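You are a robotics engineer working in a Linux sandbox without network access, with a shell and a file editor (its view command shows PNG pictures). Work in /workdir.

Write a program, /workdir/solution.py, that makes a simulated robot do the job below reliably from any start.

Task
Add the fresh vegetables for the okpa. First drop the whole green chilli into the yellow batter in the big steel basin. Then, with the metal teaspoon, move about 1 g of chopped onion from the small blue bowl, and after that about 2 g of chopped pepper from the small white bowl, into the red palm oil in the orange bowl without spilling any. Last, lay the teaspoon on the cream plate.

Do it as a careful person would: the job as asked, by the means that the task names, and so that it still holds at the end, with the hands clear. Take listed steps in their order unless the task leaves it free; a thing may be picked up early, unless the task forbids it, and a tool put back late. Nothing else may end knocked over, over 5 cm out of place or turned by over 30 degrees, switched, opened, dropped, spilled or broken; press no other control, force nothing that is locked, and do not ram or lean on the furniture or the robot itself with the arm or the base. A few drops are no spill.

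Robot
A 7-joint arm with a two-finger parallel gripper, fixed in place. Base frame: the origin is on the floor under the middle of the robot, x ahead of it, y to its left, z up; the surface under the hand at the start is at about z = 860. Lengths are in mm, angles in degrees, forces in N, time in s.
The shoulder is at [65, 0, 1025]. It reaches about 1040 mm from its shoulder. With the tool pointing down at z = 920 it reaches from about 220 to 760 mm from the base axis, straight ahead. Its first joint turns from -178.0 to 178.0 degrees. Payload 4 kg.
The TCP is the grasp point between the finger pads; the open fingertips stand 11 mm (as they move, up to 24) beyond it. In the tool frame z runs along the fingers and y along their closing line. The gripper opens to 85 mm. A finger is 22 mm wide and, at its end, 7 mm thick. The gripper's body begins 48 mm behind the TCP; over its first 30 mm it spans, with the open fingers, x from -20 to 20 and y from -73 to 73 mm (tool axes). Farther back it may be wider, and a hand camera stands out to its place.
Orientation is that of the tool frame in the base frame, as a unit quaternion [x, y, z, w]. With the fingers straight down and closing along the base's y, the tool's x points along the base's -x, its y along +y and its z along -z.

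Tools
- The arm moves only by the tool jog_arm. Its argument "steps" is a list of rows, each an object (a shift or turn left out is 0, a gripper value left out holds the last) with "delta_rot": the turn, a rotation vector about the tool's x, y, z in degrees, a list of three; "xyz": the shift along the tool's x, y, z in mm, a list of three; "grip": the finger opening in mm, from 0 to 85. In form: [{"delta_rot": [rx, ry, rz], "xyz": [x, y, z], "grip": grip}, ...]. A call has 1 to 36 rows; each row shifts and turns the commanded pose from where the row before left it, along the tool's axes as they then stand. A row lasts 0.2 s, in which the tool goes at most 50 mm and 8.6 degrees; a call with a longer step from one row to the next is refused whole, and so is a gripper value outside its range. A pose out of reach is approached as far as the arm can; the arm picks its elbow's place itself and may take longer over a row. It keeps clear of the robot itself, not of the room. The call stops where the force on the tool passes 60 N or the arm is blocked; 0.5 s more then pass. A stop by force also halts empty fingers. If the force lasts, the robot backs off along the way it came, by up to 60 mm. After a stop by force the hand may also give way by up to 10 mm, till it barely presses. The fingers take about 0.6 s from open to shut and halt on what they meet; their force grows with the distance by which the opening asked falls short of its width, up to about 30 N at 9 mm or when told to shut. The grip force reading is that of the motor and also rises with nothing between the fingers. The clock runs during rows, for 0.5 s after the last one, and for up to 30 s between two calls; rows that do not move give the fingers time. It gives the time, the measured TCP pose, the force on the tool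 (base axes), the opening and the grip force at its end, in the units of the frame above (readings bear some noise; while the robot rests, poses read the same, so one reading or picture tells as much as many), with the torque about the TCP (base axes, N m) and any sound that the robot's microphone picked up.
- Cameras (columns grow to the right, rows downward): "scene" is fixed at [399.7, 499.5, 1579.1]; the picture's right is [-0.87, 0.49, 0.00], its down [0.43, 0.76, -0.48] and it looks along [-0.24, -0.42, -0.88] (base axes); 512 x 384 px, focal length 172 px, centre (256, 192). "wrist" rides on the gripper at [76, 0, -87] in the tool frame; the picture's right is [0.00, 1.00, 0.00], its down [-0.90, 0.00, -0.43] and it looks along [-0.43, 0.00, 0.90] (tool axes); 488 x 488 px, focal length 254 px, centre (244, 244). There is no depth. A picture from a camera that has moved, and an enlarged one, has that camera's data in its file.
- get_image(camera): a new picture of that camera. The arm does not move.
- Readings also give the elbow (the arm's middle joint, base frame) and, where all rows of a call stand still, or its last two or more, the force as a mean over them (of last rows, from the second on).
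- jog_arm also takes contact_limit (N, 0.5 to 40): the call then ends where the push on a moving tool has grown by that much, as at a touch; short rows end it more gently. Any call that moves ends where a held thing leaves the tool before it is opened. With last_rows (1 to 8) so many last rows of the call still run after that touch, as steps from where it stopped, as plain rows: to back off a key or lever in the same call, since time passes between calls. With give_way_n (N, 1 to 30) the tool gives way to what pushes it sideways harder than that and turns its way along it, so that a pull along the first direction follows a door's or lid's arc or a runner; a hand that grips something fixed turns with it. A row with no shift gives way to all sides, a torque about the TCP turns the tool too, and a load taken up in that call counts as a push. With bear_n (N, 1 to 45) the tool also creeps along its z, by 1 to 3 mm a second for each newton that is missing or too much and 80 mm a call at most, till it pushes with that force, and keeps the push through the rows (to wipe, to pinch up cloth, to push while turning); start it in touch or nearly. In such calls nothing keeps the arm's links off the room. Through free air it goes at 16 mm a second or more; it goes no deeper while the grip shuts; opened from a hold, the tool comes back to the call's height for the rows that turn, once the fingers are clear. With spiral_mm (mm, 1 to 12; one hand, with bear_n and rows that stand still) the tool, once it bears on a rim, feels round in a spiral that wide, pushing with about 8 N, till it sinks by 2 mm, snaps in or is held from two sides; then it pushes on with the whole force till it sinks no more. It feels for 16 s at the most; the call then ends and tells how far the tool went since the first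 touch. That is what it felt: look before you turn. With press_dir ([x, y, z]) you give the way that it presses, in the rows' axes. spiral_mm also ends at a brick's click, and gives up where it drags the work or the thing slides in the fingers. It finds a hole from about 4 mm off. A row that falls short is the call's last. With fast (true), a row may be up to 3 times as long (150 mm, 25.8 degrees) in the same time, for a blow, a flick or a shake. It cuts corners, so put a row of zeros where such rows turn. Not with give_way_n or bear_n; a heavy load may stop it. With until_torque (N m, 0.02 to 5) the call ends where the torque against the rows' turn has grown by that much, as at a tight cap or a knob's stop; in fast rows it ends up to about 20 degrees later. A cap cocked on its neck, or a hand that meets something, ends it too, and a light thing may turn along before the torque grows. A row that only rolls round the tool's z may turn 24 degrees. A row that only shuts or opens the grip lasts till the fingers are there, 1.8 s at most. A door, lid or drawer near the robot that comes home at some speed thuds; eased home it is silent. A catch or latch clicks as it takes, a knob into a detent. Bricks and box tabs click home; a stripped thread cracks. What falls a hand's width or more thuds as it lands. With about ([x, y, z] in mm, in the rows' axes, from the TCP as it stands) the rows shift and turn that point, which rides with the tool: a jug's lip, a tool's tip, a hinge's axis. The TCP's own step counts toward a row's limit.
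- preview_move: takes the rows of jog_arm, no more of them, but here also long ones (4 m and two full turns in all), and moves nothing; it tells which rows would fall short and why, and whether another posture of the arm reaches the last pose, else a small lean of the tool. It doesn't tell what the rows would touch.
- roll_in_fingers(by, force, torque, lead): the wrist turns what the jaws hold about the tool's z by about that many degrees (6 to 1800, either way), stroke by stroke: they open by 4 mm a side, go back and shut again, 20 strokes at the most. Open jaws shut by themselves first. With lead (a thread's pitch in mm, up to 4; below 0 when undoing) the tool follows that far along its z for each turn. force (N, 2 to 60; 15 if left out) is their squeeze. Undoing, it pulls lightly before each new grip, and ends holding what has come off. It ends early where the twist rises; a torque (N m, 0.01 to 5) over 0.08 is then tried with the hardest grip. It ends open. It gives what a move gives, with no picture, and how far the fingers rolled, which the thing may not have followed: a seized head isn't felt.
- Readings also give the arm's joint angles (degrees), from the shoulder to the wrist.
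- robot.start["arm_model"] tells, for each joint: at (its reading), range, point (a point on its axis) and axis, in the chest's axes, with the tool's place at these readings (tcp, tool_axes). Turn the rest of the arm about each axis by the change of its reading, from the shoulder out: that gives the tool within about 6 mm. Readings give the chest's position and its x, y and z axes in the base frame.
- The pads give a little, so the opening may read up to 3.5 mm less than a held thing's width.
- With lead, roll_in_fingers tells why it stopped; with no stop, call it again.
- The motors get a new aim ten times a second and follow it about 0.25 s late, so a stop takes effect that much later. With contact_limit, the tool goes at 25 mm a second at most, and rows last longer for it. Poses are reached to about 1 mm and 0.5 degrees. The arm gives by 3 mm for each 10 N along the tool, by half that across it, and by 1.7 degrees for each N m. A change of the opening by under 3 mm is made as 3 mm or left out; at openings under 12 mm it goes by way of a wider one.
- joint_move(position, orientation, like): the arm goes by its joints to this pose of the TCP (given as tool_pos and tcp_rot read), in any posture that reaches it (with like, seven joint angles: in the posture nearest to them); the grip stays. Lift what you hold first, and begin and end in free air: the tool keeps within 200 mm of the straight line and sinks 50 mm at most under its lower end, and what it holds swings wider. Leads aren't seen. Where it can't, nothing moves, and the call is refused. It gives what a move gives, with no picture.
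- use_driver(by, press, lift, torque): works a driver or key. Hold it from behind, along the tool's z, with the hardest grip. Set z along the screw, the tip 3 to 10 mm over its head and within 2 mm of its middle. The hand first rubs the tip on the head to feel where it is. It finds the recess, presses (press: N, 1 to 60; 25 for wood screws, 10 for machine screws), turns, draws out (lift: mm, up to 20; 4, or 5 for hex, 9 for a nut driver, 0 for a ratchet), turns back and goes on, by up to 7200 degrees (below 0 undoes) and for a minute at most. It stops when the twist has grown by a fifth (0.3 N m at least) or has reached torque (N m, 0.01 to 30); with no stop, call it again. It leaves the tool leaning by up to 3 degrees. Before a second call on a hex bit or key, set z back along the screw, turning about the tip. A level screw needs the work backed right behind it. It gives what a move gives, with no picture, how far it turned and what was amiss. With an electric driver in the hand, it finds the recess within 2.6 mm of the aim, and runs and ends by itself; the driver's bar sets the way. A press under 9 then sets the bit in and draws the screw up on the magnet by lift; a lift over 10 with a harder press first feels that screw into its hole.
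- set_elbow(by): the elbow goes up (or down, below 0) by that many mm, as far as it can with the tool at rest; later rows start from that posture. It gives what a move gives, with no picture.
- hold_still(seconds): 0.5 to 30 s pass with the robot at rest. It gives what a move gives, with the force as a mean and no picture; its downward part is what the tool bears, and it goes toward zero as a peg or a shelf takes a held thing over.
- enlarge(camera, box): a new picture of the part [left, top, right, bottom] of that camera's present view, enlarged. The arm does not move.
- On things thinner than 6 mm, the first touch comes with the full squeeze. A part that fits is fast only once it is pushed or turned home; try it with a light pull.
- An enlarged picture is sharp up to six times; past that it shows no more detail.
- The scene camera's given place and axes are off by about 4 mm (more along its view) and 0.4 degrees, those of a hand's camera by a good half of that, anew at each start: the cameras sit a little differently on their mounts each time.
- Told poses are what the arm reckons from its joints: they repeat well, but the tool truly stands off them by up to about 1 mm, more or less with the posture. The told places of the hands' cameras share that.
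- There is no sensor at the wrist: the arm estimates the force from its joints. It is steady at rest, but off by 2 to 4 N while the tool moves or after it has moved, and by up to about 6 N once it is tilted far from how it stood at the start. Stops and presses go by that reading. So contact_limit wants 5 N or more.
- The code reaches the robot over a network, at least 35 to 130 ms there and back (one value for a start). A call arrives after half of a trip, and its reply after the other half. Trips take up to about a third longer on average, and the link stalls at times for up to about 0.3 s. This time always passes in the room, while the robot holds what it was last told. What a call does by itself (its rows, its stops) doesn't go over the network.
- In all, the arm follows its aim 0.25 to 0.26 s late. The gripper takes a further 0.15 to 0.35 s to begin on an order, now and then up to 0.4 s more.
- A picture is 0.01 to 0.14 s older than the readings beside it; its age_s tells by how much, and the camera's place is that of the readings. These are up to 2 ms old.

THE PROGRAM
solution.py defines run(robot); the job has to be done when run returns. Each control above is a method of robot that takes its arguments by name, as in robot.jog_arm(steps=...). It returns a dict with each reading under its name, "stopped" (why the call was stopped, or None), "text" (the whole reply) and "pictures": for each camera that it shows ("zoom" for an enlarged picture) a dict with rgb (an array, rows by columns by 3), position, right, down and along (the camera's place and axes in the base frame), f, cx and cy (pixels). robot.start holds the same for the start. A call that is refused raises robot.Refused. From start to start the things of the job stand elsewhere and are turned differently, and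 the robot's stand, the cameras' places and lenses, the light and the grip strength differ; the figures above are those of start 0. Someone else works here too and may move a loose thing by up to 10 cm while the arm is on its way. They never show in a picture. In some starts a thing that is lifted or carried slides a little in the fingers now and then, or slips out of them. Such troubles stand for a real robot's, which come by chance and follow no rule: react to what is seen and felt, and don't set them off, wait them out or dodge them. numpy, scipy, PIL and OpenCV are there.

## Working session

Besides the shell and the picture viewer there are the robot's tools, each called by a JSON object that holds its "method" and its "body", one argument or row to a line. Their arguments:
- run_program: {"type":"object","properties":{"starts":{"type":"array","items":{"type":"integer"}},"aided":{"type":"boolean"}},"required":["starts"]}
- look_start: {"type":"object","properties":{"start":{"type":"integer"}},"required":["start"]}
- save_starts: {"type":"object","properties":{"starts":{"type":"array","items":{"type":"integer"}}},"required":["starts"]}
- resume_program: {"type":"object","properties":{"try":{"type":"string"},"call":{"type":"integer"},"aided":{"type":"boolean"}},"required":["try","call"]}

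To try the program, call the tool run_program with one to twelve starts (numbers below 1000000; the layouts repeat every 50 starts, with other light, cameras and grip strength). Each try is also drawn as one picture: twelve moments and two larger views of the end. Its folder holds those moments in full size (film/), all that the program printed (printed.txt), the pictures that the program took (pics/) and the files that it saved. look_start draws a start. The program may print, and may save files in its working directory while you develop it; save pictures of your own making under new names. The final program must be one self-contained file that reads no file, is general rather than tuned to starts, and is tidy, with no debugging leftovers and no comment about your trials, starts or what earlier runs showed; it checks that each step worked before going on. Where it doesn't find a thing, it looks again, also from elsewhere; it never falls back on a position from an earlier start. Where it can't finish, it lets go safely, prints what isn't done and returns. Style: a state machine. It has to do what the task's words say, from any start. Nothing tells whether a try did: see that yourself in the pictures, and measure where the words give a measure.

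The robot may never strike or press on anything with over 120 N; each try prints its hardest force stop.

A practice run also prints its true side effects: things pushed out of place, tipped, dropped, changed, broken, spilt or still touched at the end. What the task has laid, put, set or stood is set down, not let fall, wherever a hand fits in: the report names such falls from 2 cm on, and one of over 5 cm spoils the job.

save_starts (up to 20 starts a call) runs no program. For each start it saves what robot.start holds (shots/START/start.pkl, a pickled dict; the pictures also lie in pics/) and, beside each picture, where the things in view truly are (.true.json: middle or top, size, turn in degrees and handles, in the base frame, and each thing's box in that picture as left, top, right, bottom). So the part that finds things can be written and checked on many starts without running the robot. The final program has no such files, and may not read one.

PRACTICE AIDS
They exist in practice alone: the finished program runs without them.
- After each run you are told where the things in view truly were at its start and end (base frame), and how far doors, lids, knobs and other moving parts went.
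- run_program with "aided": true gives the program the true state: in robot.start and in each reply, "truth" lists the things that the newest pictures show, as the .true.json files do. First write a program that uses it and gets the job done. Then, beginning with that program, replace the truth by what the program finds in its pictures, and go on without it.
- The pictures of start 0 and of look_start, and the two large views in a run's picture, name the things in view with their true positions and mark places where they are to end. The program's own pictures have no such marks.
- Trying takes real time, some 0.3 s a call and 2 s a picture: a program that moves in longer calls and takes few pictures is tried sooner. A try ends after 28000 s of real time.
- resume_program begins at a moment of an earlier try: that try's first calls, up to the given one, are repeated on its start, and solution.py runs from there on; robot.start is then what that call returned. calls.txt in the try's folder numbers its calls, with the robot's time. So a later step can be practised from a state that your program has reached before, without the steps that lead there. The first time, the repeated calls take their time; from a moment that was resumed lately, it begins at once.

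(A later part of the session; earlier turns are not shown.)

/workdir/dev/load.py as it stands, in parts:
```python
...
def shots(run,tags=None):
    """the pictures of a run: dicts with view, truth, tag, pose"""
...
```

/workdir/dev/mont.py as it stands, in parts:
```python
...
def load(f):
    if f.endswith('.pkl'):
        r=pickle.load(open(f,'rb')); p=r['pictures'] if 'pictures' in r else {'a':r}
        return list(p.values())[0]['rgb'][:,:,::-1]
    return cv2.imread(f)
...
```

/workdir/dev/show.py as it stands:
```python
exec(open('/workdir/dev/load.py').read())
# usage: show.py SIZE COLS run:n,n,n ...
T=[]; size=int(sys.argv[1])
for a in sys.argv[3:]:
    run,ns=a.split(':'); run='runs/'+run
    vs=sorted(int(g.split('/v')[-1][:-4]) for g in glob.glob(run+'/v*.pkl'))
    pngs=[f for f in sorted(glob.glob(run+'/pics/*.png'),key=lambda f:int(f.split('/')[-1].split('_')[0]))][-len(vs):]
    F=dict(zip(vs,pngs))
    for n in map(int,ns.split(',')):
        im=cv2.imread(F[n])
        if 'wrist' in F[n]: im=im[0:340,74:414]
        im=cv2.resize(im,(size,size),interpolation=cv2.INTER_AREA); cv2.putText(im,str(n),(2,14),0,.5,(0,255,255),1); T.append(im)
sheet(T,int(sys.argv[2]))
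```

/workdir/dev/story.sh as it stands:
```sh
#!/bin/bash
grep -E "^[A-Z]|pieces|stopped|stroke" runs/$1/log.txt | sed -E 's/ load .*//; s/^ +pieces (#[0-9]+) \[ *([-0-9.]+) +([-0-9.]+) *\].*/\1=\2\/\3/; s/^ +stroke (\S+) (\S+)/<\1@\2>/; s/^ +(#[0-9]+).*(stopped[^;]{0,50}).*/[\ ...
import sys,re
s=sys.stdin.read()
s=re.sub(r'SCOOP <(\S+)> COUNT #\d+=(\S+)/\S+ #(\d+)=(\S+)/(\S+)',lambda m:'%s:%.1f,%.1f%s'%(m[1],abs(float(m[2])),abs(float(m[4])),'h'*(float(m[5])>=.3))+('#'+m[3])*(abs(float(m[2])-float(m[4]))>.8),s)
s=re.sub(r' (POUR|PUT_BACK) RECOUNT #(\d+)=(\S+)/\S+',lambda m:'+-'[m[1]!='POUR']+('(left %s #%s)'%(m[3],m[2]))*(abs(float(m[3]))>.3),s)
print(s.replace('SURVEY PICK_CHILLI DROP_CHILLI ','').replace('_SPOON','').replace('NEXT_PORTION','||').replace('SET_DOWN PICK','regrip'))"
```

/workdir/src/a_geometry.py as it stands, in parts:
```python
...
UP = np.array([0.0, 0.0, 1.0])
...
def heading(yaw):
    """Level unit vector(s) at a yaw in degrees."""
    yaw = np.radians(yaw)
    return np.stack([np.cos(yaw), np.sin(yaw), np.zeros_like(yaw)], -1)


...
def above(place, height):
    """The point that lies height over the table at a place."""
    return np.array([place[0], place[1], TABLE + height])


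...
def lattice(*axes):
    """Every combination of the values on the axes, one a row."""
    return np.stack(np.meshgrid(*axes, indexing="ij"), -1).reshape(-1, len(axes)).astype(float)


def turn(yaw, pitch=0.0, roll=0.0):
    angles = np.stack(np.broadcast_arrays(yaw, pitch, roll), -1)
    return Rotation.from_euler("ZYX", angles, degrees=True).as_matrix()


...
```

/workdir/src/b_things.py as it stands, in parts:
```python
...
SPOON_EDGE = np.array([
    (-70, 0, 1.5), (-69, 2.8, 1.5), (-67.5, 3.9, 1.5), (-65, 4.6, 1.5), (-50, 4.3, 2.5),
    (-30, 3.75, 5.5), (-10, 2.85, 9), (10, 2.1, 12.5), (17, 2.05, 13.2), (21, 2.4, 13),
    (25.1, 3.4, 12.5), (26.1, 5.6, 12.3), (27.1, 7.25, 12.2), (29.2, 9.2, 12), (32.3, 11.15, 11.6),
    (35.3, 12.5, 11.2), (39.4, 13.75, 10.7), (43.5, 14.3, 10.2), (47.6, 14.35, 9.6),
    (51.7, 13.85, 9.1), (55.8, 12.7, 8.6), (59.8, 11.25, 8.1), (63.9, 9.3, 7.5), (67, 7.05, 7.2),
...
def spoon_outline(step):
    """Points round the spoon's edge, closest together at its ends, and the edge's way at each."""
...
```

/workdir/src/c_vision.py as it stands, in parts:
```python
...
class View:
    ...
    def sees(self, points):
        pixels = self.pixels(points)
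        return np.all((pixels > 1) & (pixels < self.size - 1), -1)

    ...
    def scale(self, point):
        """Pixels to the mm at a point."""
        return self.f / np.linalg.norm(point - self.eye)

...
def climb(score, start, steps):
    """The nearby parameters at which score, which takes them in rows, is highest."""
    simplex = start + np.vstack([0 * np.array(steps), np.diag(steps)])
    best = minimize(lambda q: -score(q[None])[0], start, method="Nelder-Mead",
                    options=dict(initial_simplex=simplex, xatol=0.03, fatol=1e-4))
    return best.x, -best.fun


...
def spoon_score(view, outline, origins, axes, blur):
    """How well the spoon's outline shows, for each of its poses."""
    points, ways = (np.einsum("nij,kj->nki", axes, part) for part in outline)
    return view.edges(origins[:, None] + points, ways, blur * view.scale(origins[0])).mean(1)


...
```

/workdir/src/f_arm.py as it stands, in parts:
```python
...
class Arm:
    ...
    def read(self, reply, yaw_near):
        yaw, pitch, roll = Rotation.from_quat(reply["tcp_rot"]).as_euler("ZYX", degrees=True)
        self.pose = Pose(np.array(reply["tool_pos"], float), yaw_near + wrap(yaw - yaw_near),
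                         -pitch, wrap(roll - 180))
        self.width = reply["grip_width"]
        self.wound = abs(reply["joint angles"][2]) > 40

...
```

{"method": "run_program", "body": {
  "starts": [77,78,79,80,81,82,83,84,50,52,55,59],
  "aided": true
}}

```text
start 77: the program ran to its end; ended at 471 s after 325 calls; force stops 0; side effects: none; picture: runs/111_start77/film.png
truly, at the start (base frame, mm): chilli pepper middle [339.0, 712.0, 866.0], turned 126.0 degrees; steel basin middle [630.0, 624.0, 910.0], turned 48.0 degrees; teaspoon middle [258.0, 264.0, 867.0], turned 125.0 degrees; blue bowl middle [217.0, 593.0, 884.0], turned 33.0 degrees; orange bowl middle [523.0, 255.0, 893.0], turned -45.0 degrees; white bowl middle [394.0, 405.0, 884.0], turned -36.0 degrees; cream plate middle [586.0, -68.0, 879.0], turned 45.0 degrees; wooden stirring stick middle [-36.0, 643.0, 866.0], turned -45.0 degrees
truly, at the end (base frame, mm): steel basin middle [630.0, 624.0, 910.0], turned 48.0 degrees; teaspoon middle [585.0, -67.0, 876.0], turned -45.0 degrees; blue bowl middle [216.0, 594.0, 884.0], turned 33.0 degrees; orange bowl middle [523.0, 255.0, 893.0], turned -45.0 degrees; white bowl middle [394.0, 405.0, 884.0], turned -36.0 degrees; cream plate middle [586.0, -68.0, 879.0], turned 45.0 degrees; pink spoon middle [789.0, -194.0, 867.0], turned -45.0 degrees; kettle lid middle [819.0, 238.0, 1004.0], turned 116.0 degrees
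PICK_CHILLI: the fingers missed the chilli
onion: about 1.01 g of 1 g in the oil
pepper: about 2.09 g of 2 g in the oil
Done.

start 78: the program ran to its end; ended at 902 s after 672 calls; force stops 0; side effects: none; picture: runs/111_start78/film.png
truly, at the start (base frame, mm): chilli pepper middle [243.0, 585.0, 866.0], turned 135.0 degrees; steel basin middle [674.0, 632.0, 910.0], turned -127.0 degrees; teaspoon middle [387.0, 180.0, 867.0], turned -73.0 degrees; blue bowl middle [247.0, 423.0, 884.0], turned -124.0 degrees; orange bowl middle [594.0, 255.0, 893.0], turned -45.0 degrees; white bowl middle [450.0, 364.0, 884.0], turned -126.0 degrees; cream plate middle [663.0, -46.0, 879.0], turned 88.0 degrees
truly, at the end (base frame, mm): steel basin middle [674.0, 632.0, 910.0], turned -127.0 degrees; teaspoon middle [662.0, -45.0, 877.0], turned -53.0 degrees; blue bowl middle [250.0, 422.0, 884.0], turned -125.0 degrees; orange bowl middle [594.0, 255.0, 893.0], turned -45.0 degrees; white bowl middle [450.0, 364.0, 884.0], turned -126.0 degrees; cream plate middle [662.0, -45.0, 879.0], turned 88.0 degrees; kettle lid middle [889.0, 238.0, 1004.0], turned 116.0 degrees; pink spoon middle [859.0, -194.0, 867.0], turned -45.0 degrees; aluminium kettle middle [871.0, 275.0, 986.0], turned 116.0 degrees
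truly, parts that move: top counter drawer slides from 0 (shut) to 475 (open) mm: 0 at the start, 0 to 0 on the way, 0 at the end
SCOOP: stopped in row 9: the held thing left the tool; the commanded pose is now the measured one
SCOOP: stopped in row 8: the held thing left the tool; the commanded pose is now the measured one
onion: about 1.01 g of 1 g in the oil
pepper: about 1.97 g of 2 g in the oil
Done.

start 79: the program ran to its end; ended at 566 s after 370 calls; force stops 0; side effects: none; picture: runs/111_start79/film.png
truly, at the start (base frame, mm): chilli pepper middle [421.0, 528.0, 866.0], turned -7.0 degrees; steel basin middle [655.0, 635.0, 910.0], turned -31.0 degrees; teaspoon middle [362.0, 246.0, 867.0], turned -89.0 degrees; blue bowl middle [265.0, 641.0, 884.0], turned 135.0 degrees; orange bowl middle [594.0, 255.0, 893.0], turned -45.0 degrees; white bowl middle [436.0, 357.0, 884.0], turned 135.0 degrees; cream plate middle [694.0, -46.0, 879.0], turned -169.0 degrees
truly, at the end (base frame, mm): steel basin middle [655.0, 635.0, 910.0], turned -31.0 degrees; teaspoon middle [692.0, -45.0, 876.0], turned -56.0 degrees; blue bowl middle [265.0, 641.0, 884.0], turned 135.0 degrees; orange bowl middle [594.0, 255.0, 893.0], turned -45.0 degrees; white bowl middle [436.0, 357.0, 884.0], turned 135.0 degrees; cream plate middle [694.0, -46.0, 879.0], turned -169.0 degrees; kettle lid middle [889.0, 238.0, 1004.0], turned 116.0 degrees; pink spoon middle [859.0, -194.0, 867.0], turned -45.0 degrees; aluminium kettle middle [871.0, 275.0, 986.0], turned 116.0 degrees
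truly, parts that move: top counter drawer slides from 0 (shut) to 475 (open) mm: 0 at the start, 0 to 0 on the way, 0 at the end; second counter drawer slides from 0 (shut) to 475 (open) mm: 0 at the start, 0 to 0 on the way, 0 at the end; left counter cupboard door turns from 0 (shut) to 108 (open) degrees: 0 at the start, 0 to 0 on the way, 0 at the end
onion: about 1.01 g of 1 g in the oil
pepper: about 2.09 g of 2 g in the oil
Done.

start 80: the program ran to its end; ended at 710 s after 476 calls; force stops 0; side effects: none; picture: runs/111_start80/film.png
truly, at the start (base frame, mm): chilli pepper middle [481.0, 248.0, 866.0], turned 166.0 degrees; steel basin middle [808.0, 28.0, 910.0], turned -73.0 degrees; teaspoon middle [327.0, -24.0, 867.0], turned 179.0 degrees; blue bowl middle [279.0, 66.0, 884.0], turned -92.0 degrees; orange bowl middle [450.0, -240.0, 893.0], turned -90.0 degrees; white bowl middle [495.0, -45.0, 884.0], turned 88.0 degrees; cream plate middle [296.0, -512.0, 879.0], turned 139.0 degrees
truly, at the end (base frame, mm): steel basin middle [808.0, 28.0, 910.0], turned -73.0 degrees; teaspoon middle [296.0, -510.0, 876.0], turned -109.0 degrees; blue bowl middle [279.0, 66.0, 884.0], turned -92.0 degrees; orange bowl middle [450.0, -240.0, 893.0], turned -90.0 degrees; white bowl middle [495.0, -45.0, 884.0], turned 88.0 degrees; cream plate middle [296.0, -512.0, 879.0], turned 139.0 degrees; kettle lid middle [647.0, -461.0, 1004.0], turned 71.0 degrees; pink spoon middle [320.0, -745.0, 867.0], turned -90.0 degrees; aluminium kettle middle [660.0, -422.0, 986.0], turned 71.0 degrees
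truly, parts that move: top counter drawer slides from 0 (shut) to 475 (open) mm: 0 at the start, 0 to 0 on the way, 0 at the end
POUR: the arm fell short of its aim
POUR: the arm fell short of its aim
POUR: the arm fell short of its aim
onion: about 1.01 g of 1 g in the oil
pepper: about 2.09 g of 2 g in the oil
Done.

start 81: the program ran to its end; ended at 1762 s after 1313 calls; force stops 0; side effects: none; picture: runs/111_start81/film.png
truly, at the start (base frame, mm): chilli pepper middle [737.0, 127.0, 866.0], turned 138.0 degrees; steel basin middle [792.0, -86.0, 910.0], turned -6.0 degrees; teaspoon middle [348.0, -146.0, 867.0], turned 103.0 degrees; blue bowl middle [526.0, 196.0, 884.0], turned 119.0 degrees; orange bowl middle [500.0, -290.0, 893.0], turned -90.0 degrees; white bowl middle [519.0, -27.0, 884.0], turned 56.0 degrees; cream plate middle [314.0, -543.0, 879.0], turned 176.0 degrees; wooden stirring stick middle [380.0, 380.0, 866.0], turned -90.0 degrees
truly, at the end (base frame, mm): steel basin middle [792.0, -86.0, 910.0], turned -6.0 degrees; teaspoon middle [480.0, -53.0, 907.0], turned 25.0 degrees; blue bowl middle [526.0, 196.0, 884.0], turned 119.0 degrees; orange bowl middle [500.0, -290.0, 893.0], turned -90.0 degrees; white bowl middle [522.0, -32.0, 884.0], turned 56.0 degrees; cream plate middle [314.0, -543.0, 879.0], turned 176.0 degrees; wooden stirring stick middle [380.0, 380.0, 866.0], turned -90.0 degrees; okpa tin middle [560.0, 470.0, 891.0], turned -90.0 degrees; okpa tin middle [645.0, 475.0, 891.0], turned -90.0 degrees; okpa tin middle [565.0, 555.0, 891.0], turned -90.0 degrees; wrapped seasoning cube middle [685.0, 345.0, 865.0], turned -78.0 degrees; small green bowl middle [700.0, 260.0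, 878.0], turned -90.0 degrees; wrapped seasoning cube middle [675.0, 405.0, 865.0], turned -57.0 degrees; wrapped seasoning cube middle [705.0, 375.0, 865.0], turned -40.0 degrees
truly, parts that move: blender speed dial turns from 0 (shut) to 80 (open) degrees: 0 at the start, 0 to 0 on the way, 0 at the end
PICK_SPOON: the teaspoon is no longer under the fingers
PICK_SPOON: stopped in row 4: the held thing left the tool; the commanded pose is now the measured one
PICK_SPOON: stopped in row 7: the held thing left the tool; the commanded pose is now the measured one
PICK_SPOON: stopped in row 6: the held thing left the tool; the commanded pose is now the measured one
PICK_SPOON: stopped in row 7: the held thing left the tool; the commanded pose is now the measured one
SCOOP: stopped in row 18: the held thing left the tool; the commanded pose is now the measured one
PICK_SPOON: the teaspoon was not found
onion: about 1.01 g of 1 g in the oil
pepper: about 1.48 g of 2 g in the oil
Not done: the pepper is not all in the oil; the teaspoon was not seen on the plate

start 82: the program ran to its end; ended at 567 s after 397 calls; force stops 0; side effects: none; picture: runs/111_start82/film.png
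truly, at the start (base frame, mm): chilli pepper middle [155.0, 641.0, 866.0], turned -36.0 degrees; steel basin middle [610.0, 656.0, 910.0], turned -57.0 degrees; teaspoon middle [231.0, 264.0, 867.0], turned 133.0 degrees; blue bowl middle [266.0, 488.0, 884.0], turned 41.0 degrees; orange bowl middle [523.0, 255.0, 893.0], turned -45.0 degrees; white bowl middle [375.0, 375.0, 884.0], turned 56.0 degrees; cream plate middle [617.0, 8.0, 879.0], turned 115.0 degrees; wooden stirring stick middle [-35.0, 643.0, 866.0], turned -45.0 degrees
truly, at the end (base frame, mm): steel basin middle [610.0, 656.0, 910.0], turned -57.0 degrees; teaspoon middle [615.0, 9.0, 876.0], turned -43.0 degrees; blue bowl middle [266.0, 488.0, 884.0], turned 41.0 degrees; orange bowl middle [523.0, 255.0, 893.0], turned -45.0 degrees; white bowl middle [376.0, 375.0, 884.0], turned 56.0 degrees; cream plate middle [617.0, 8.0, 879.0], turned 115.0 degrees; kettle lid middle [819.0, 238.0, 1004.0], turned 116.0 degrees; aluminium kettle middle [801.0, 275.0, 986.0], turned 116.0 degrees; pink spoon middle [789.0, -195.0, 867.0], turned -45.0 degrees
truly, parts that move: blender speed dial turns from 0 (shut) to 80 (open) degrees: 0 at the start, 0 to 0 on the way, 0 at the end
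PICK_SPOON: the teaspoon is no longer under the fingers
onion: about 1.01 g of 1 g in the oil
pepper: about 2.09 g of 2 g in the oil
Done.

start 83: the program ran to its end; ended at 681 s after 486 calls; force stops 0; side effects: none; picture: runs/111_start83/film.png
truly, at the start (base frame, mm): chilli pepper middle [343.0, 478.0, 866.0], turned -129.0 degrees; steel basin middle [672.0, 491.0, 910.0], turned -45.0 degrees; teaspoon middle [423.0, 68.0, 867.0], turned 172.0 degrees; blue bowl middle [337.0, 248.0, 884.0], turned -50.0 degrees; orange bowl middle [594.0, 184.0, 893.0], turned -45.0 degrees; white bowl middle [433.0, 369.0, 884.0], turned 136.0 degrees; cream plate middle [703.0, -62.0, 879.0], turned -131.0 degrees
truly, at the end (base frame, mm): steel basin middle [672.0, 491.0, 910.0], turned -45.0 degrees; teaspoon middle [702.0, -60.0, 876.0], turned -63.0 degrees; blue bowl middle [337.0, 248.0, 884.0], turned -50.0 degrees; orange bowl middle [594.0, 184.0, 893.0], turned -45.0 degrees; white bowl middle [434.0, 369.0, 884.0], turned 136.0 degrees; cream plate middle [703.0, -62.0, 879.0], turned -131.0 degrees; kettle lid middle [889.0, 167.0, 1004.0], turned 116.0 degrees; aluminium kettle middle [871.0, 204.0, 986.0], turned 116.0 degrees; pink spoon middle [859.0, -265.0, 867.0], turned -45.0 degrees
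truly, parts that move: top counter drawer slides from 0 (shut) to 475 (open) mm: 0 at the start, 0 to 0 on the way, 0 at the end; second counter drawer slides from 0 (shut) to 475 (open) mm: 0 at the start, 0 to 0 on the way, 0 at the end; left counter cupboard door turns from 0 (shut) to 108 (open) degrees: 0 at the start, 0 to 0 on the way, 0 at the end
PICK_SPOON: stopped in row 5: the held thing left the tool; the commanded pose is now the measured one
onion: about 1.01 g of 1 g in the oil
pepper: about 2.09 g of 2 g in the oil
Done.

start 84: the program ran to its end; ended at 491 s after 341 calls; force stops 0; side effects: none; picture: runs/111_start84/film.png
truly, at the start (base frame, mm): chilli pepper middle [384.0, 664.0, 866.0], turned -167.0 degrees; steel basin middle [648.0, 624.0, 910.0], turned -46.0 degrees; teaspoon middle [214.0, 262.0, 867.0], turned 90.0 degrees; blue bowl middle [286.0, 554.0, 884.0], turned 66.0 degrees; orange bowl middle [559.0, 219.0, 893.0], turned -45.0 degrees; white bowl middle [465.0, 412.0, 884.0], turned 137.0 degrees; cream plate middle [677.0, -45.0, 879.0], turned -63.0 degrees; wooden stirring stick middle [0.0, 608.0, 866.0], turned -45.0 degrees
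truly, at the end (base frame, mm): steel basin middle [648.0, 624.0, 910.0], turned -46.0 degrees; teaspoon middle [676.0, -45.0, 878.0], turned -54.0 degrees; blue bowl middle [287.0, 554.0, 884.0], turned 66.0 degrees; orange bowl middle [559.0, 219.0, 893.0], turned -45.0 degrees; white bowl middle [464.0, 413.0, 884.0], turned 136.0 degrees; cream plate middle [677.0, -45.0, 879.0], turned -64.0 degrees; kettle lid middle [854.0, 202.0, 1004.0], turned 116.0 degrees; aluminium kettle middle [836.0, 239.0, 986.0], turned 116.0 degrees; pink spoon middle [824.0, -230.0, 867.0], turned -45.0 degrees
onion: about 1.01 g of 1 g in the oil
pepper: about 2.09 g of 2 g in the oil
Done.

start 50: the program ran to its end; ended at 800 s after 542 calls; force stops 0; side effects: none; picture: runs/111_start50/film.png
truly, at the start (base frame, mm): chilli pepper middle [284.0, 597.0, 866.0], turned 166.0 degrees; steel basin middle [672.0, 491.0, 910.0], turned -45.0 degrees; teaspoon middle [327.0, 182.0, 867.0], turned 86.0 degrees; blue bowl middle [339.0, 410.0, 884.0], turned -149.0 degrees; orange bowl middle [594.0, 184.0, 893.0], turned -45.0 degrees; white bowl middle [467.0, 325.0, 884.0], turned -45.0 degrees; cream plate middle [681.0, -105.0, 879.0], turned -66.0 degrees; wooden stirring stick middle [35.0, 573.0, 866.0], turned -45.0 degrees
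truly, at the end (base frame, mm): steel basin middle [672.0, 491.0, 910.0], turned -45.0 degrees; teaspoon middle [679.0, -103.0, 876.0], turned -64.0 degrees; blue bowl middle [338.0, 409.0, 884.0], turned -149.0 degrees; orange bowl middle [594.0, 184.0, 893.0], turned -45.0 degrees; white bowl middle [467.0, 326.0, 884.0], turned -45.0 degrees; cream plate middle [681.0, -105.0, 879.0], turned -66.0 degrees; kettle lid middle [889.0, 167.0, 1004.0], turned 116.0 degrees; aluminium kettle middle [871.0, 204.0, 986.0], turned 116.0 degrees; pink spoon middle [859.0, -265.0, 867.0], turned -45.0 degrees
truly, parts that move: blender speed dial turns from 0 (shut) to 80 (open) degrees: 0 at the start, 0 to 0 on the way, 0 at the end
onion: about 1.01 g of 1 g in the oil
pepper: about 2.09 g of 2 g in the oil
Done.

start 52: the program ran to its end; ended at 516 s after 360 calls; force stops 0; side effects: none; picture: runs/111_start52/film.png
truly, at the start (base frame, mm): chilli pepper middle [298.0, 407.0, 866.0], turned -172.0 degrees; steel basin middle [627.0, 643.0, 910.0], turned -146.0 degrees; teaspoon middle [387.0, 86.0, 867.0], turned -168.0 degrees; blue bowl middle [185.0, 634.0, 884.0], turned 24.0 degrees; orange bowl middle [559.0, 219.0, 893.0], turned -45.0 degrees; white bowl middle [431.0, 361.0, 884.0], turned -45.0 degrees; cream plate middle [678.0, -37.0, 879.0], turned -57.0 degrees
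truly, at the end (base frame, mm): steel basin middle [627.0, 643.0, 910.0], turned -146.0 degrees; teaspoon middle [676.0, -37.0, 876.0], turned -56.0 degrees; blue bowl middle [187.0, 634.0, 884.0], turned 23.0 degrees; orange bowl middle [559.0, 219.0, 893.0], turned -45.0 degrees; white bowl middle [432.0, 360.0, 884.0], turned -46.0 degrees; cream plate middle [678.0, -37.0, 879.0], turned -57.0 degrees; kettle lid middle [854.0, 202.0, 1004.0], turned 116.0 degrees; aluminium kettle middle [836.0, 239.0, 986.0], turned 116.0 degrees; pink spoon middle [824.0, -230.0, 867.0], turned -45.0 degrees
truly, parts that move: blender speed dial turns from 0 (shut) to 80 (open) degrees: 0 at the start, 0 to 0 on the way, 0 at the end
onion: about 1.01 g of 1 g in the oil
pepper: about 1.97 g of 2 g in the oil
Done.

start 55: the program ran to its end; ended at 451 s after 300 calls; force stops 0; side effects: none; picture: runs/111_start55/film.png
truly, at the start (base frame, mm): chilli pepper middle [262.0, 709.0, 866.0], turned -61.0 degrees; steel basin middle [578.0, 657.0, 910.0], turned 46.0 degrees; teaspoon middle [327.0, 234.0, 867.0], turned 38.0 degrees; blue bowl middle [179.0, 431.0, 884.0], turned -21.0 degrees; orange bowl middle [559.0, 290.0, 893.0], turned -45.0 degrees; white bowl middle [404.0, 410.0, 884.0], turned -146.0 degrees; cream plate middle [651.0, -10.0, 879.0], turned 67.0 degrees
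truly, at the end (base frame, mm): steel basin middle [578.0, 657.0, 910.0], turned 45.0 degrees; teaspoon middle [649.0, -8.0, 877.0], turned -47.0 degrees; blue bowl middle [179.0, 430.0, 884.0], turned -21.0 degrees; orange bowl middle [559.0, 290.0, 893.0], turned -45.0 degrees; white bowl middle [404.0, 410.0, 884.0], turned -146.0 degrees; cream plate middle [651.0, -10.0, 879.0], turned 67.0 degrees; kettle lid middle [854.0, 273.0, 1004.0], turned 116.0 degrees; pink spoon middle [824.0, -159.0, 867.0], turned -45.0 degrees; aluminium kettle middle [836.0, 310.0, 986.0], turned 116.0 degrees
truly, parts that move: top counter drawer slides from 0 (shut) to 475 (open) mm: 0 at the start, 0 to 0 on the way, 0 at the end
onion: about 1.01 g of 1 g in the oil
pepper: about 2.09 g of 2 g in the oil
Done.

start 59: the program ran to its end; ended at 550 s after 399 calls; force stops 0; side effects: none; picture: runs/111_start59/film.png
truly, at the start (base frame, mm): chilli pepper middle [253.0, 620.0, 866.0], turned 111.0 degrees; steel basin middle [602.0, 561.0, 910.0], turned -45.0 degrees; teaspoon middle [313.0, 298.0, 867.0], turned -28.0 degrees; blue bowl middle [143.0, 386.0, 884.0], turned -114.0 degrees; orange bowl middle [523.0, 255.0, 893.0], turned -45.0 degrees; white bowl middle [328.0, 475.0, 884.0], turned -103.0 degrees; cream plate middle [644.0, -21.0, 879.0], turned 39.0 degrees
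truly, at the end (base frame, mm): steel basin middle [602.0, 561.0, 910.0], turned -45.0 degrees; teaspoon middle [644.0, -21.0, 876.0], turned -51.0 degrees; blue bowl middle [141.0, 388.0, 884.0], turned -114.0 degrees; orange bowl middle [523.0, 255.0, 893.0], turned -45.0 degrees; white bowl middle [328.0, 475.0, 884.0], turned -103.0 degrees; cream plate middle [644.0, -20.0, 879.0], turned 39.0 degrees; kettle lid middle [819.0, 238.0, 1004.0], turned 116.0 degrees; aluminium kettle middle [801.0, 275.0, 986.0], turned 116.0 degrees; pink spoon middle [789.0, -195.0, 867.0], turned -45.0 degrees
onion: about 1.01 g of 1 g in the oil
pepper: about 1.97 g of 2 g in the oil
Done.
```

```bash
cd /workdir; for s in 81 78 80 50 77; do echo -n "$s: "; dev/story.sh 111_start$s | sed 's/stopped in row [0-9]*: the held thing left the tool/slip/g'; done; L=$(grep -n "^FETCH" runs/111_start81/log.txt | tail -1 | cut -d: -f1); sed -n "$((L-10)),$((L+60))p" runs/111_start81/log.txt | grep -vE "fit_spoon.*q0\.[0-3]" | cut -c1-150
```

```text
81: PICK 24@103:1.0,1.0+ 24@-87:1.9,2.1+ 23@-47:3.7,4.0+ || 24@-103:1.0,1.0+ 23@-63:3.4,2.8 POUR+ regrip 24@107:2.4,2.0+ 23@-33:5.3,5.7+ SCOOP regrip RECOVER PICK NUDGE PICK [#277 slip] RECOVER FETCH PICK NUDGE PICK [#311 slip] RECOVER FETCH PICK [#341 slip] RECOVER FETCH PICK NUDGE [#374 stopped in row 3: the force on the tool changed by as muc] PICK NUDGE [#389 stopped in row 3: the force on the tool changed by as muc] PICK NUDGE PICK NUDGE PICK NUDGE PICK NUDGE [#449 stopped in row 3: the force on the tool changed by as muc] PICK 23@67:0.0,0.0 23@37:0.0,0.0 18@87:0.0,0.0 18@-83:0.0,0.0 16@27:0.0,0.0 14@-43:0.0,0.0 12@57:0.0,0.0 11@-103:0.0,0.0 7@-74:0.0,0.0 8@86:0.0,0.0 4@46:0.0,0.0 3@-44:0.0,0.0 SCOOP regrip [#626 slip] RECOVER FETCH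 PICK NUDGE PICK NUDGE [#674 stopped in row 3: the force on the tool changed by as muc] PICK NUDGE [#689 stopped in row 3: the force on the tool changed by as muc] PICK NUDGE [#704 stopped in row 3: the force on the tool changed by as muc] PICK NUDGE [#719 stopped in row 3: the force on the tool changed by as muc] PICK NUDGE [#734 stopped in row 3: the force on the tool changed by as muc] PICK 2@96:0.0,0.0 1@-104:0.0,0.0 -2@-64:0.0,0.0 -3@66:0.0,0.0 -4@36:0.0,0.0 -7@-84:0.0,0.0 regrip NUDGE [#844 stopped in row 3: the force on the tool changed by as muc] PICK 1@-114:0.0,0.0 -2@-34:0.0,0.0 -3@26:0.0,0.0 -8@96:0.0,0.0 -8@66:0.0,0.0 -8@-54:0.0,0.0 -8@-84:0.0,0.0 -8@-104:0.0,0.0 SCOOP regrip NUDGE [#979 stopped in row 3: the force on the tool changed by as muc] PICK -6@106:0.0,0.0 -8@46:0.0,0.0 -8@76:0.1,0.0 -8@-44:0.0,0.0 regrip -8@26:0.0,0.0 -8@-114:0.0,0.0 -8@-34:0.0,0.0 -8@-64:0.0,0.0 -8@96:0.0,0.0 SCOOP regrip NUDGE PICK NUDGE PICK NUDGE [#1173 stopped in row 3: the force on the tool changed by as muc] PICK NUDGE [#1188 stopped in row 3: the force on the tool changed by as muc] PICK SCOOP <-8@26> [#1207 slip] RECOVER FETCH PICK GIVE_UP RECOVER RECOVER RECOVER RECOVER 
78: PICK 24@-54:0.9,1.0+ regrip 23@-14:1.1,1.0+ 23@26:6.6,4.3#124- 23@96:0.9,1.0+ regrip 23@136:3.0,1.0#182- 23@176:0.9,1.0+ 18@-34:0.0,0.0 18@6:2.6,2.0+ regrip SCOOP [#261 slip] RECOVER FETCH PICK NUDGE PICK 26@46:3.4,2.0#315- SCOOP regrip SCOOP [#351 slip] RECOVER FETCH PICK NUDGE PICK 25@116:2.0,1.9- 25@156:0.0,0.0 24@186:3.0,2.9- 24@86:0.9,0.9h- 22@136:0.9,1.0+ || regrip 24@-67:2.0,2.1+ 23@-27:4.9,5.6h- 23@13:7.7,7.4- 23@73:4.4,4.3+ regrip 23@103:2.9,2.9+ 18@-47:4.5,3.9+ 18@-7:2.9,3.0+ || LAY CHECK 
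80: PICK 24@-94:0.9,1.1+ 23@-53:2.0,2.0+ 24@77:1.0,1.0 POUR MAKE_ROOM RECOVER RECOUNT #116=1.12/0.34- 23@117:1.0,1.0 POUR MAKE_ROOM RECOVER RECOUNT #146=0.97/0.1- regrip 18@-73:2.0,2.0+ SCOOP regrip SCOOP 23@-33:0.0,0.0 regrip 22@97:0.9,1.0 POUR MAKE_ROOM RECOVER RECOUNT #277=0.93/0.14- regrip 20@127:1.9,2.0+ || 24@-106:3.2,3.1+ 23@-66:1.1,1.0+ 23@-36:3.0,3.0+ 23@24:2.0,1.9+ regrip 21@-126:5.2,4.8+ 25@104:4.1,3.0#454+ || LAY CHECK 
50: PICK NUDGE PICK NUDGE PICK 24@86:0.9,1.0+ 24@-54:0.9,1.0+ 23@-14:1.0,1.0+ 23@16:1.0,1.0+ 24@126:1.9,2.0+ 27@166:1.6,1.9h-(left 1.76 #197)-(left 1.05 #205)- 25@106:1.7,1.0+ || 24@-61:2.0,2.0+ 23@-11:4.6,5.1h- 23@89:3.0,3.1h- 16@-71:5.0,4.9h- 16@99:2.2,2.0+ 14@-51:1.5,2.1h- 14@-11:5.0,5.1h- 7@99:6.1,5.2#376+ 4@-51:1.7,2.1h- 1@-71:0.0,0.0 4@-11:6.4,5.1#425+ 5@99:0.0,0.0 1@-51:1.0,1.0+ 14@-11:0.0,0.0 20@79:3.0,3.0- 12@-71:3.7,4.1- 10@99:2.0,2.0+ || LAY CHECK 
77: SURVEY PICK_CHILLI RECOVER PICK_CHILLI DROP_CHILLI PICK 24@145:1.9,2.0+ 24@-15:2.9,3.0+ 23@5:2.0,2.0+ || 24@-50:1.0,1.0+ 23@-9:2.1,2.0+ 24@101:2.1,2.1+ 23@160:0.9,1.0+ 18@-30:1.9,2.1+ 16@-60:1.1,1.0+ 14@161:3.0,3.0+ 11@-10:1.1,1.1+ 6@-59:1.1,1.0+ 17@101:2.7,3.2+ || LAY CHECK 
  #1205 picture
    fit_hold #1205 [56  0 36 23  0  0] q0.72 depth 14 | err [ 3  1 -2] pitch -0/171
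    rim white bowl 0.93 [-0.2  0.2]
  #1206 t1569.7 rows 9 [472 -56 965] 25 -32 0 F [ 1  2 -1] w 7.1 j [ 6 40  8 26]  
    stroke -8 26
  #1207 t1574.2 rows 18 [463 -60 955] 25 35 0 F [ 0  2 -1] w 0.0 j [-52  11 -25  96] stopped in row 18: the held thing left the tool; the commanded po
RECOVER load None [7, 12]
  #1209 t1577.2 rows 2 [464 -60 955] 25 35 0 F [ 0  2 -2] w 26.0 j [-52  11 -25  96]  
  #1210 t1578.7 rows 4 [463 -61 985] 25 35 0 F [ 0  2 -4] w 26.0 j [-52   7 -24  90]  
  #1211 t1579.8 rows 3 [ 463  -60 1040] 25 35 0 F [-2  2 -3] w 26.0 j [-52   1 -22  80]  
FETCH_SPOON load 0 [7, 12]
  #1212 t1581.3 rows 2 [ 463  -60 1040] 25 35 0 F [-2  2 -2] w 22.1 j [-52   2 -22  80]  
  #1214 t1583.0 rows 4 [ 426  -78 1170] 25 12 0 F [-1  1 -2] w 22.1 j [-43   2 -26  44]  
  #1215 picture
    fit_spoon r6 q0.40 err [ -4.2   0.6 -47. ] tilt 145
  #1217 t1585.8 rows 6 [ 448 -186 1110] 71 12 0 F [-2  2 -2] w 22.1 j [-53  21 -29  97]  
  #1218 picture
  #1219 picture
  #1221 t1588.1 rows 6 [ 489  -30 1109] 93 11 0 F [-1  1  0] w 22.1 j [-35  22 -36  95]  
  #1222 picture
  #1223 picture
    rim steel basin 0.00 [1.5 1.6]
    rim steel basin 0.00 [1.5 1.6]
    rim blue bowl 0.00 [1.2 0.1]
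    rim blue bowl 0.94 [-1.7 -2. ]
    rim white bowl 0.92 [-1.1  0.8]
    rim orange bowl 0.00 [-3.3  1.8]
    rim orange bowl 0.00 [-3.3  1.8]
    rim cream plate 0.00 [0.8 4.4]
    rim cream plate 0.00 [0.8 4.4]
    fit_spoon r8 q0.44 err [   9.2 -158.2  -47. ] tilt 145
    fit_spoon r4 q0.47 err [ 106.2 -185.9  -47. ] tilt 145
    fit_spoon r8 q0.42 err [   9.6 -156.7  -47. ] tilt 145
    fit_spoon r-9 q0.46 err [ -6.6 -13.6 -47. ] tilt 145
    fit_spoon r-6 q0.47 err [211.6 132.9 -47. ] tilt 145
    fit_spoon r-17 q0.42 err [261.1  42.7 -47. ] tilt 145
    fit_spoon r8 q0.45 err [137.5 205.  -47. ] tilt 145
    fit_spoon r-1 q0.46 err [ -7.1 -11.9 -47. ] tilt 145
    find_propped_spoon [471. -57. 896.  30.  36.   3.] q0.39 true [480.0, -53.0, 907.0] 25.0 145
  #1225 t1607.5 rows 4 [ 388  -99 1110] 82 12 0 F [ 1  1 -3] w 22.1 j [-54   8 -31 106]  
  #1226 picture
  #1227 picture
  #1229 t1609.4 rows 5 [ 549 -120 1109] 82 11 0 F [-1  1  0] w 22.1 j [-35  32 -30  92]  
  #1230 picture
  #1231 picture
    rim steel basin 0.00 [1.5 1.6]
    rim steel basin 0.00 [1.5 1.6]
    rim blue bowl 0.00 [-1.7 -2. ]
    rim blue bowl 0.00 [-1.7 -2. ]
    rim white bowl 0.93 [-2.2  0.9]
    rim orange bowl 0.00 [-3.3  1.8]
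    rim orange bowl 0.00 [-3.3  1.8]
    rim cream plate 0.00 [0.8 4.4]
    rim cream plate 0.00 [0.8 4.4]
    fit_spoon r13 q0.40 err [118.4  30.8 -47. ] tilt 145
    fit_spoon r-5 q0.40 err [-22.1  11.9 -47. ] tilt 145
    fit_spoon r-10 q0.42 err [118.1  45.2 -47. ] tilt 145
    fit_spoon r8 q0.48 err [-13.9   2.2 -47. ] tilt 145
```

```bash
cd /workdir; grep -E "fit_spoon.*q0\.[5-9]|fit_hold|^[A-Z]" runs/111_start81/log.txt | awk '/#311|#302|#300/{n=1} 1' | grep -n "" | sed -n '/tilt 1[0-9][0-9]/,$p' | head -28 | cut -c1-110; grep -B3 -A1 "#341 " runs/111_start81/log.txt | cut -c1-150; ls runs/111_start81/v3[3-9]*.pkl runs/111_start81/v4[0-9]*.pkl | sed -E 's/.*v([0-9]+).pkl/\1/' | paste -sd' '
```

```text
128:    fit_spoon r-9 q0.62 err [ 0.6 -0.2 -8. ] tilt 176
129:    fit_spoon r-8 q0.66 err [ 0.5 -0.5 -8. ] tilt 176
130:    fit_spoon r3 q0.66 err [-2.3 -2.1 -8. ] tilt 176
131:PICK_SPOON load 0 [7, 12]
132:    fit_spoon r4 q0.66 err [-1.9 -1.7 -8. ] tilt 176
133:    fit_spoon r14 q0.58 err [-0.7 -1.7 -8. ] tilt 176
134:NUDGE_SPOON load 0 [7, 12]
135:PICK_SPOON load 0 [7, 12]
136:    fit_spoon r6 q0.67 err [-1.9 -2.7 -8. ] tilt 176
137:    fit_spoon r12 q0.60 err [-0.8 -0.8 -8. ] tilt 176
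138:NUDGE_SPOON load 0 [7, 12]
139:PICK_SPOON load 0 [7, 12]
140:    fit_spoon r7 q0.68 err [-1.8 -1.9 -8. ] tilt 176
141:    fit_spoon r13 q0.59 err [-0.  -1.5 -8. ] tilt 176
142:NUDGE_SPOON load 0 [7, 12]
143:PICK_SPOON load 0 [7, 12]
144:    fit_spoon r7 q0.68 err [-1.2 -2.5 -8. ] tilt 176
145:    fit_spoon r10 q0.58 err [ 0.4 -1.8 -8. ] tilt 176
146:NUDGE_SPOON load 0 [7, 12]
147:PICK_SPOON load 0 [7, 12]
148:    fit_spoon r6 q0.68 err [-1.  -2.1 -8. ] tilt 176
149:    fit_spoon r13 q0.59 err [ 0.2 -1.6 -8. ] tilt 176
150:NUDGE_SPOON load 0 [7, 12]
151:PICK_SPOON load 0 [7, 12]
152:    fit_spoon r6 q0.67 err [-2.3 -2.2 -8. ] tilt 176
153:    fit_spoon r14 q0.59 err [-1.7 -2.1 -8. ] tilt 176
154:NUDGE_SPOON load 0 [7, 12]
155:PICK_SPOON load 0 [7, 12]
    fit_spoon r3 q0.64 err [-0.1  0.3 -7. ] tilt 0
  #339 t466.4 rows 1 [ 329 -140  886] 108 11 0 F [-1  0  1] w 18.9 j [-32  19   4 152]  
  #340 t467.8 rows 2 [ 329 -140  886] 108 11 0 F [-1  0  0] w 6.7 j [-32  19   4 151]  
  #341 t469.3 rows 7 [ 328 -140  977] 108 11 0 F [ 0  2 -1] w 0.0 j [-31  10   4 148] stopped in row 6: the held thing left the tool; the commanded po
RECOVER load 0 [7, 12]
330 334 338 349 352 353 356 357 360 364 368 379 383 394 398 409 413 424 428 439 443 454 458 462 466 469 470 472 473 477 480 481 483 484 488 491 492 494 495 499
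```

```bash
cd /workdir; cat dev/load.py; sed -n '/def fit_hold/,$p' src/c_vision.py | tail -14; python dev/show.py 300 5 111_start81:349,353,357,364,368
```

```text
import glob,pickle,json,time,sys
for _f in sorted(glob.glob('/workdir/src/[a-z]_*.py')): exec(compile(open(_f).read(),_f,'exec'))
np.set_printoptions(suppress=True,linewidth=200)
def truth(i):
    T={}
    for c in ('scene','wrist'):
        for t in json.load(open(f'/workdir/shots/{i}/pics/000_{c}.true.json'))['things']: T[t['name']]=t
    return T
def start(i): return pickle.load(open(f'/workdir/shots/{i}/start.pkl','rb'))
def topose(p,q):
    y,pi,r=Rotation.from_quat(q).as_euler('ZYX',degrees=True); return Pose(np.array(p,float),y,-pi,wrap(r-180))
def mount_of(run):
    import os
    if os.path.exists(run+'/mount.pkl'): return Mount(*pickle.load(open(run+'/mount.pkl','rb')))
    s=start(int(run.rstrip('/').split('start')[-1])); return fit_mount(s['pictures']['wrist'],topose(s['tool_pos'],s['tcp_rot']))
def shots(run,tags=None):
    """the pictures of a run: dicts with view, truth, tag, pose"""
    out=[]; m=mount_of(run)
    pngs=[f for f in sorted(glob.glob(run+'/pics/*.png'),key=lambda f:int(f.split('/')[-1].split('_')[0])) if '/000_' not in f]
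    for f,g in zip(pngs,sorted(glob.glob(run+'/v*.pkl'),key=lambda f:int(f.split('/v')[-1][:-4]))):
        d=pickle.load(open(g,'rb'))
        if tags and d['tag'] not in tags: continue
        d['pic']['rgb']=cv2.imread(f)[...,::-1]; d['file']=f; d['n']=int(g.split('/v')[-1][:-4])
        d['pose']=topose(d['p'],d['q']); d['zoom']='zoom' in f; d['scene']='scene' in f
        d['view']=View(d['pic']) if d['scene'] else View(d['pic'],d['pose'],m); d['T']={t['name']:t for t in d['truth'] or []}
        d['R']=d['pose'].axes; d['p']=np.array(d['p']); out.append(d)
    return out
def sheet(tiles,cols,name='dev/m.png'):
    tiles=list(tiles)
    while len(tiles)%cols: tiles.append(tiles[0]*0)
    cv2.imwrite(name,np.vstack([np.hstack(tiles[i:i+cols]) for i in range(0,len(tiles),cols)]))
        change = (((q - hold.values) / (3, 6, 4, 3, 6, 20)) ** 2).sum(1)
        doubt = ((side / 2) ** 2 + ((depth - 15) / 7) ** 4 + (q[:, 4] / 8) ** 2
                 + 2 * change / (1 + change))
        return spoon_score(view, outline, origins, view.pose.axes @ holds.axes, blur) - doubt / 50

    x, y, z, lean, _, roll = hold.values
    tries = lattice(x + np.arange(-reach, reach + 1, 1.5), y + np.arange(-3, 4, 1.5),
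                    z + np.arange(-reach, reach + 1, 3), lean + np.arange(-reach, reach + 1, 3))
    tries = np.c_[tries, -np.degrees(tries[:, 1] / tries[:, 0]), np.full(len(tries), roll)]
    tries = tries[abs(Hold(tries).pinch[:, 2] - 14) < 10]
    tries = [hold.values, *tries[np.argsort(-score(tries, 0.8))[:3]]]
    fits = [climb(lambda q: score(q, 0.3), q, (0.7, 0.7, 2, 2, 1, 8)) for q in tries]
    q, quality = max(fits, key=lambda fit: fit[1])
    return Hold(q), quality
```

View /workdir/dev/m.png

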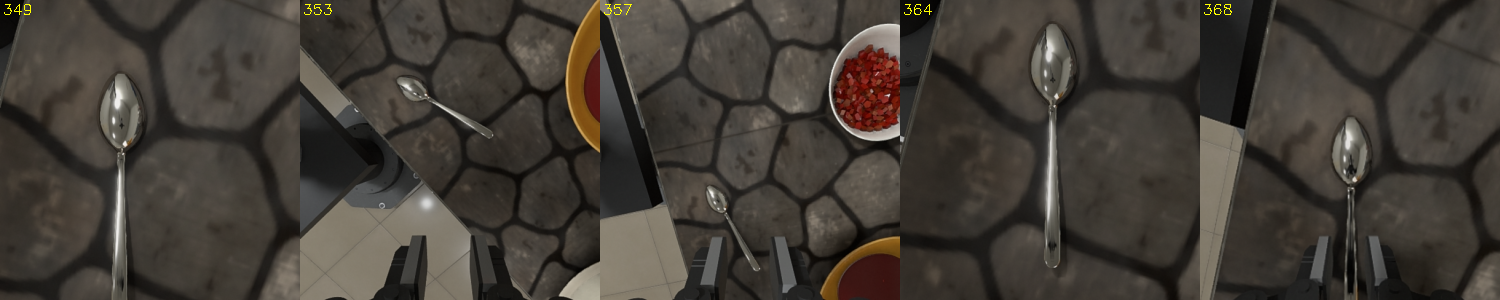

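```bash
cd /workdir; cat > dev/u1.py <<'E'
exec(open('/workdir/dev/load.py').read())
S={d['n']:d for d in shots('runs/111_start81',['fetch_spoon','pick_spoon'])}
ol=spoon_outline(1.5)
for ns in [(349,353,357,364,368),(379,383),(394,398),(454,458)]:
    V=[S[n]['view'] for n in ns]; t=S[ns[-1]]['T']['teaspoon']; print(t)
    def score(q,b): return np.mean([spoon_score(v,ol,q[:,:3],turn(*q[:,3:].T),b) for v in V],0)
    c=np.array(t['centre'],float)
    for z,ps,rs in ((13,(-8,-4,0,4,8),(172,180,188)),(0,(0,),(-8,0,8))):
        best=max((climb(lambda q:score(q,.3),np.r_[c[:2],860+z,t['yaw'],p,r],(1,1,2,1,2,5)) for p in ps for r in rs),key=lambda f:f[1])
        q=best[0]; e=q[:3]+SPOON_EDGE*(1,0,1)@turn(*q[3:]).T
        print(ns,q.round(1),round(best[1],2),(e[[0,5,6,8,10,18,-1],2]-860).round(1))
E
python dev/u1.py
```

```text
{'name': 'teaspoon', 'centre': [320.0, -164.0, 868.0], 'size': [140.0, 29.0, 14.0], 'yaw': 108.0, 'tilt': 176, 'foot_top_z': [857.0, 879.0], 'handles': [[325.0, -182.0, 869.0]]}
(349, 353, 357, 364, 368) [ 317.9 -163.2  871.2  108.1    7.1  174.8] 0.59 [18.3  9.4  3.5 -4.  -4.3 -4.2 -3.9]
(349, 353, 357, 364, 368) [ 317.5 -164.8  861.9  108.5   10.8   12.4] 0.6 [16.4 12.8 12.4 11.4  9.2  2.2 -5. ]
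{'name': 'teaspoon', 'centre': [320.0, -164.0, 868.0], 'size': [140.0, 29.0, 14.0], 'yaw': 108.0, 'tilt': 176, 'foot_top_z': [857.0, 879.0], 'handles': [[325.0, -182.0, 869.0]]}
(379, 383) [ 317.6 -163.1  867.8  108.1    7.5  174.8] 0.63 [15.5  6.3  0.2 -7.4 -7.8 -7.9 -7.8]
(379, 383) [ 317.4 -165.7  862.1  108.6    8.5   16. ] 0.64 [13.9 11.8 12.1 12.1 10.3  4.2 -2.1]
{'name': 'teaspoon', 'centre': [319.0, -164.0, 868.0], 'size': [140.0, 29.0, 14.0], 'yaw': 108.0, 'tilt': 176, 'foot_top_z': [857.0, 879.0], 'handles': [[325.0, -182.0, 869.0]]}
(394, 398) [ 318.8 -161.5  868.9  107.1    9.2  190.8] 0.66 [18.7  8.4  1.8 -6.6 -7.2 -8.  -8.7]
(394, 398) [ 318.2 -164.8  859.5  107.4    8.2    3.2] 0.61 [11.   9.2  9.8 10.1  8.2  2.2 -4.2]
{'name': 'teaspoon', 'centre': [320.0, -164.0, 868.0], 'size': [140.0, 29.0, 14.0], 'yaw': 108.0, 'tilt': 176, 'foot_top_z': [857.0, 879.0], 'handles': [[325.0, -182.0, 869.0]]}
(454, 458) [ 319.7 -163.9  870.2  106.6    4.8  187.6] 0.64 [14.5  7.2  2.1 -4.3 -4.3 -3.3 -2.1]
(454, 458) [ 317.7 -165.7  861.1  108.2   10.1   12.7] 0.64 [14.8 11.6 11.4 10.7  8.7  1.9 -5. ]
```

```bash
cd /workdir; cat > dev/u2.py <<'E'
exec(open('/workdir/dev/load.py').read())
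ol=spoon_outline(1.5)
def both(v,c,yaw):
    out=[]
    for z,p,r in ((0,0,0),(15,4,180)):
        def score(q,b): return spoon_score(v,ol,c+q[:,:3]*(1,1,0)+z*UP,turn(yaw+q[:,2],p,r+q[:,3]),b)-(q[:,3]/40)**4
        sp=np.arange(-5,5.1,1); tries=lattice(sp,sp,np.arange(-3,3.1,1),(-10,0,10)); sc=score(tries,.5)
        out.append(max(climb(lambda q:score(q,.3),q,(.7,.7,.7,6))[1] for q in tries[np.argsort(-sc)[:3]]))
    return out
for run in sys.argv[1:]:
    for d in shots(run,['fetch_spoon','pick_spoon']):
        t=d['T'].get('teaspoon')
        if not t or not d['zoom'] or t['centre'][2]>869: continue
        c=above(t['centre'],0); v=d['view']
        if not v.sees(c+np.outer((-65,65),heading(t['yaw']))).all(): continue
        e=(v.eye-c)@turn(t['yaw']); side=np.degrees(np.arctan2(e[1],e[2]))
        if abs(side)<10: continue
        a,b=both(v,c,t['yaw']); print(run[5:],d['n'],'tilt',t['tilt'],'side %.0f sc %.1f up %.2f down %.2f diff %.2f'%(side,v.scale(c),a,b,a-b))
E
python dev/u2.py runs/111_start81 runs/037_start25 runs/103_start68 runs/111_start78 runs/108_start76 runs/103_start66 2>&1 | tail -40
```

```text
111_start81 252 tilt 13 side -11 sc 1.2 up 0.72 down 0.62 diff 0.10
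037_start25 61 tilt 0 side -14 sc 1.1 up 0.51 down 0.49 diff 0.02
037_start25 82 tilt 5 side -15 sc 1.2 up 0.47 down 0.46 diff 0.02
037_start25 98 tilt 5 side -15 sc 1.2 up 0.46 down 0.45 diff 0.01
037_start25 114 tilt 5 side -15 sc 1.2 up 0.45 down 0.42 diff 0.02
037_start25 126 tilt 5 side -13 sc 1.2 up 0.47 down 0.46 diff 0.01
037_start25 307 tilt 18 side -18 sc 1.1 up 0.65 down 0.63 diff 0.03
037_start25 545 tilt 176 side -12 sc 1.2 up 0.58 down 0.61 diff -0.03
037_start25 549 tilt 176 side 12 sc 1.2 up 0.56 down 0.61 diff -0.04
037_start25 564 tilt 176 side 11 sc 1.1 up 0.56 down 0.58 diff -0.03
037_start25 568 tilt 176 side -19 sc 1.1 up 0.55 down 0.64 diff -0.08
103_start68 247 tilt 18 side 15 sc 1.1 up 0.70 down 0.67 diff 0.03
```

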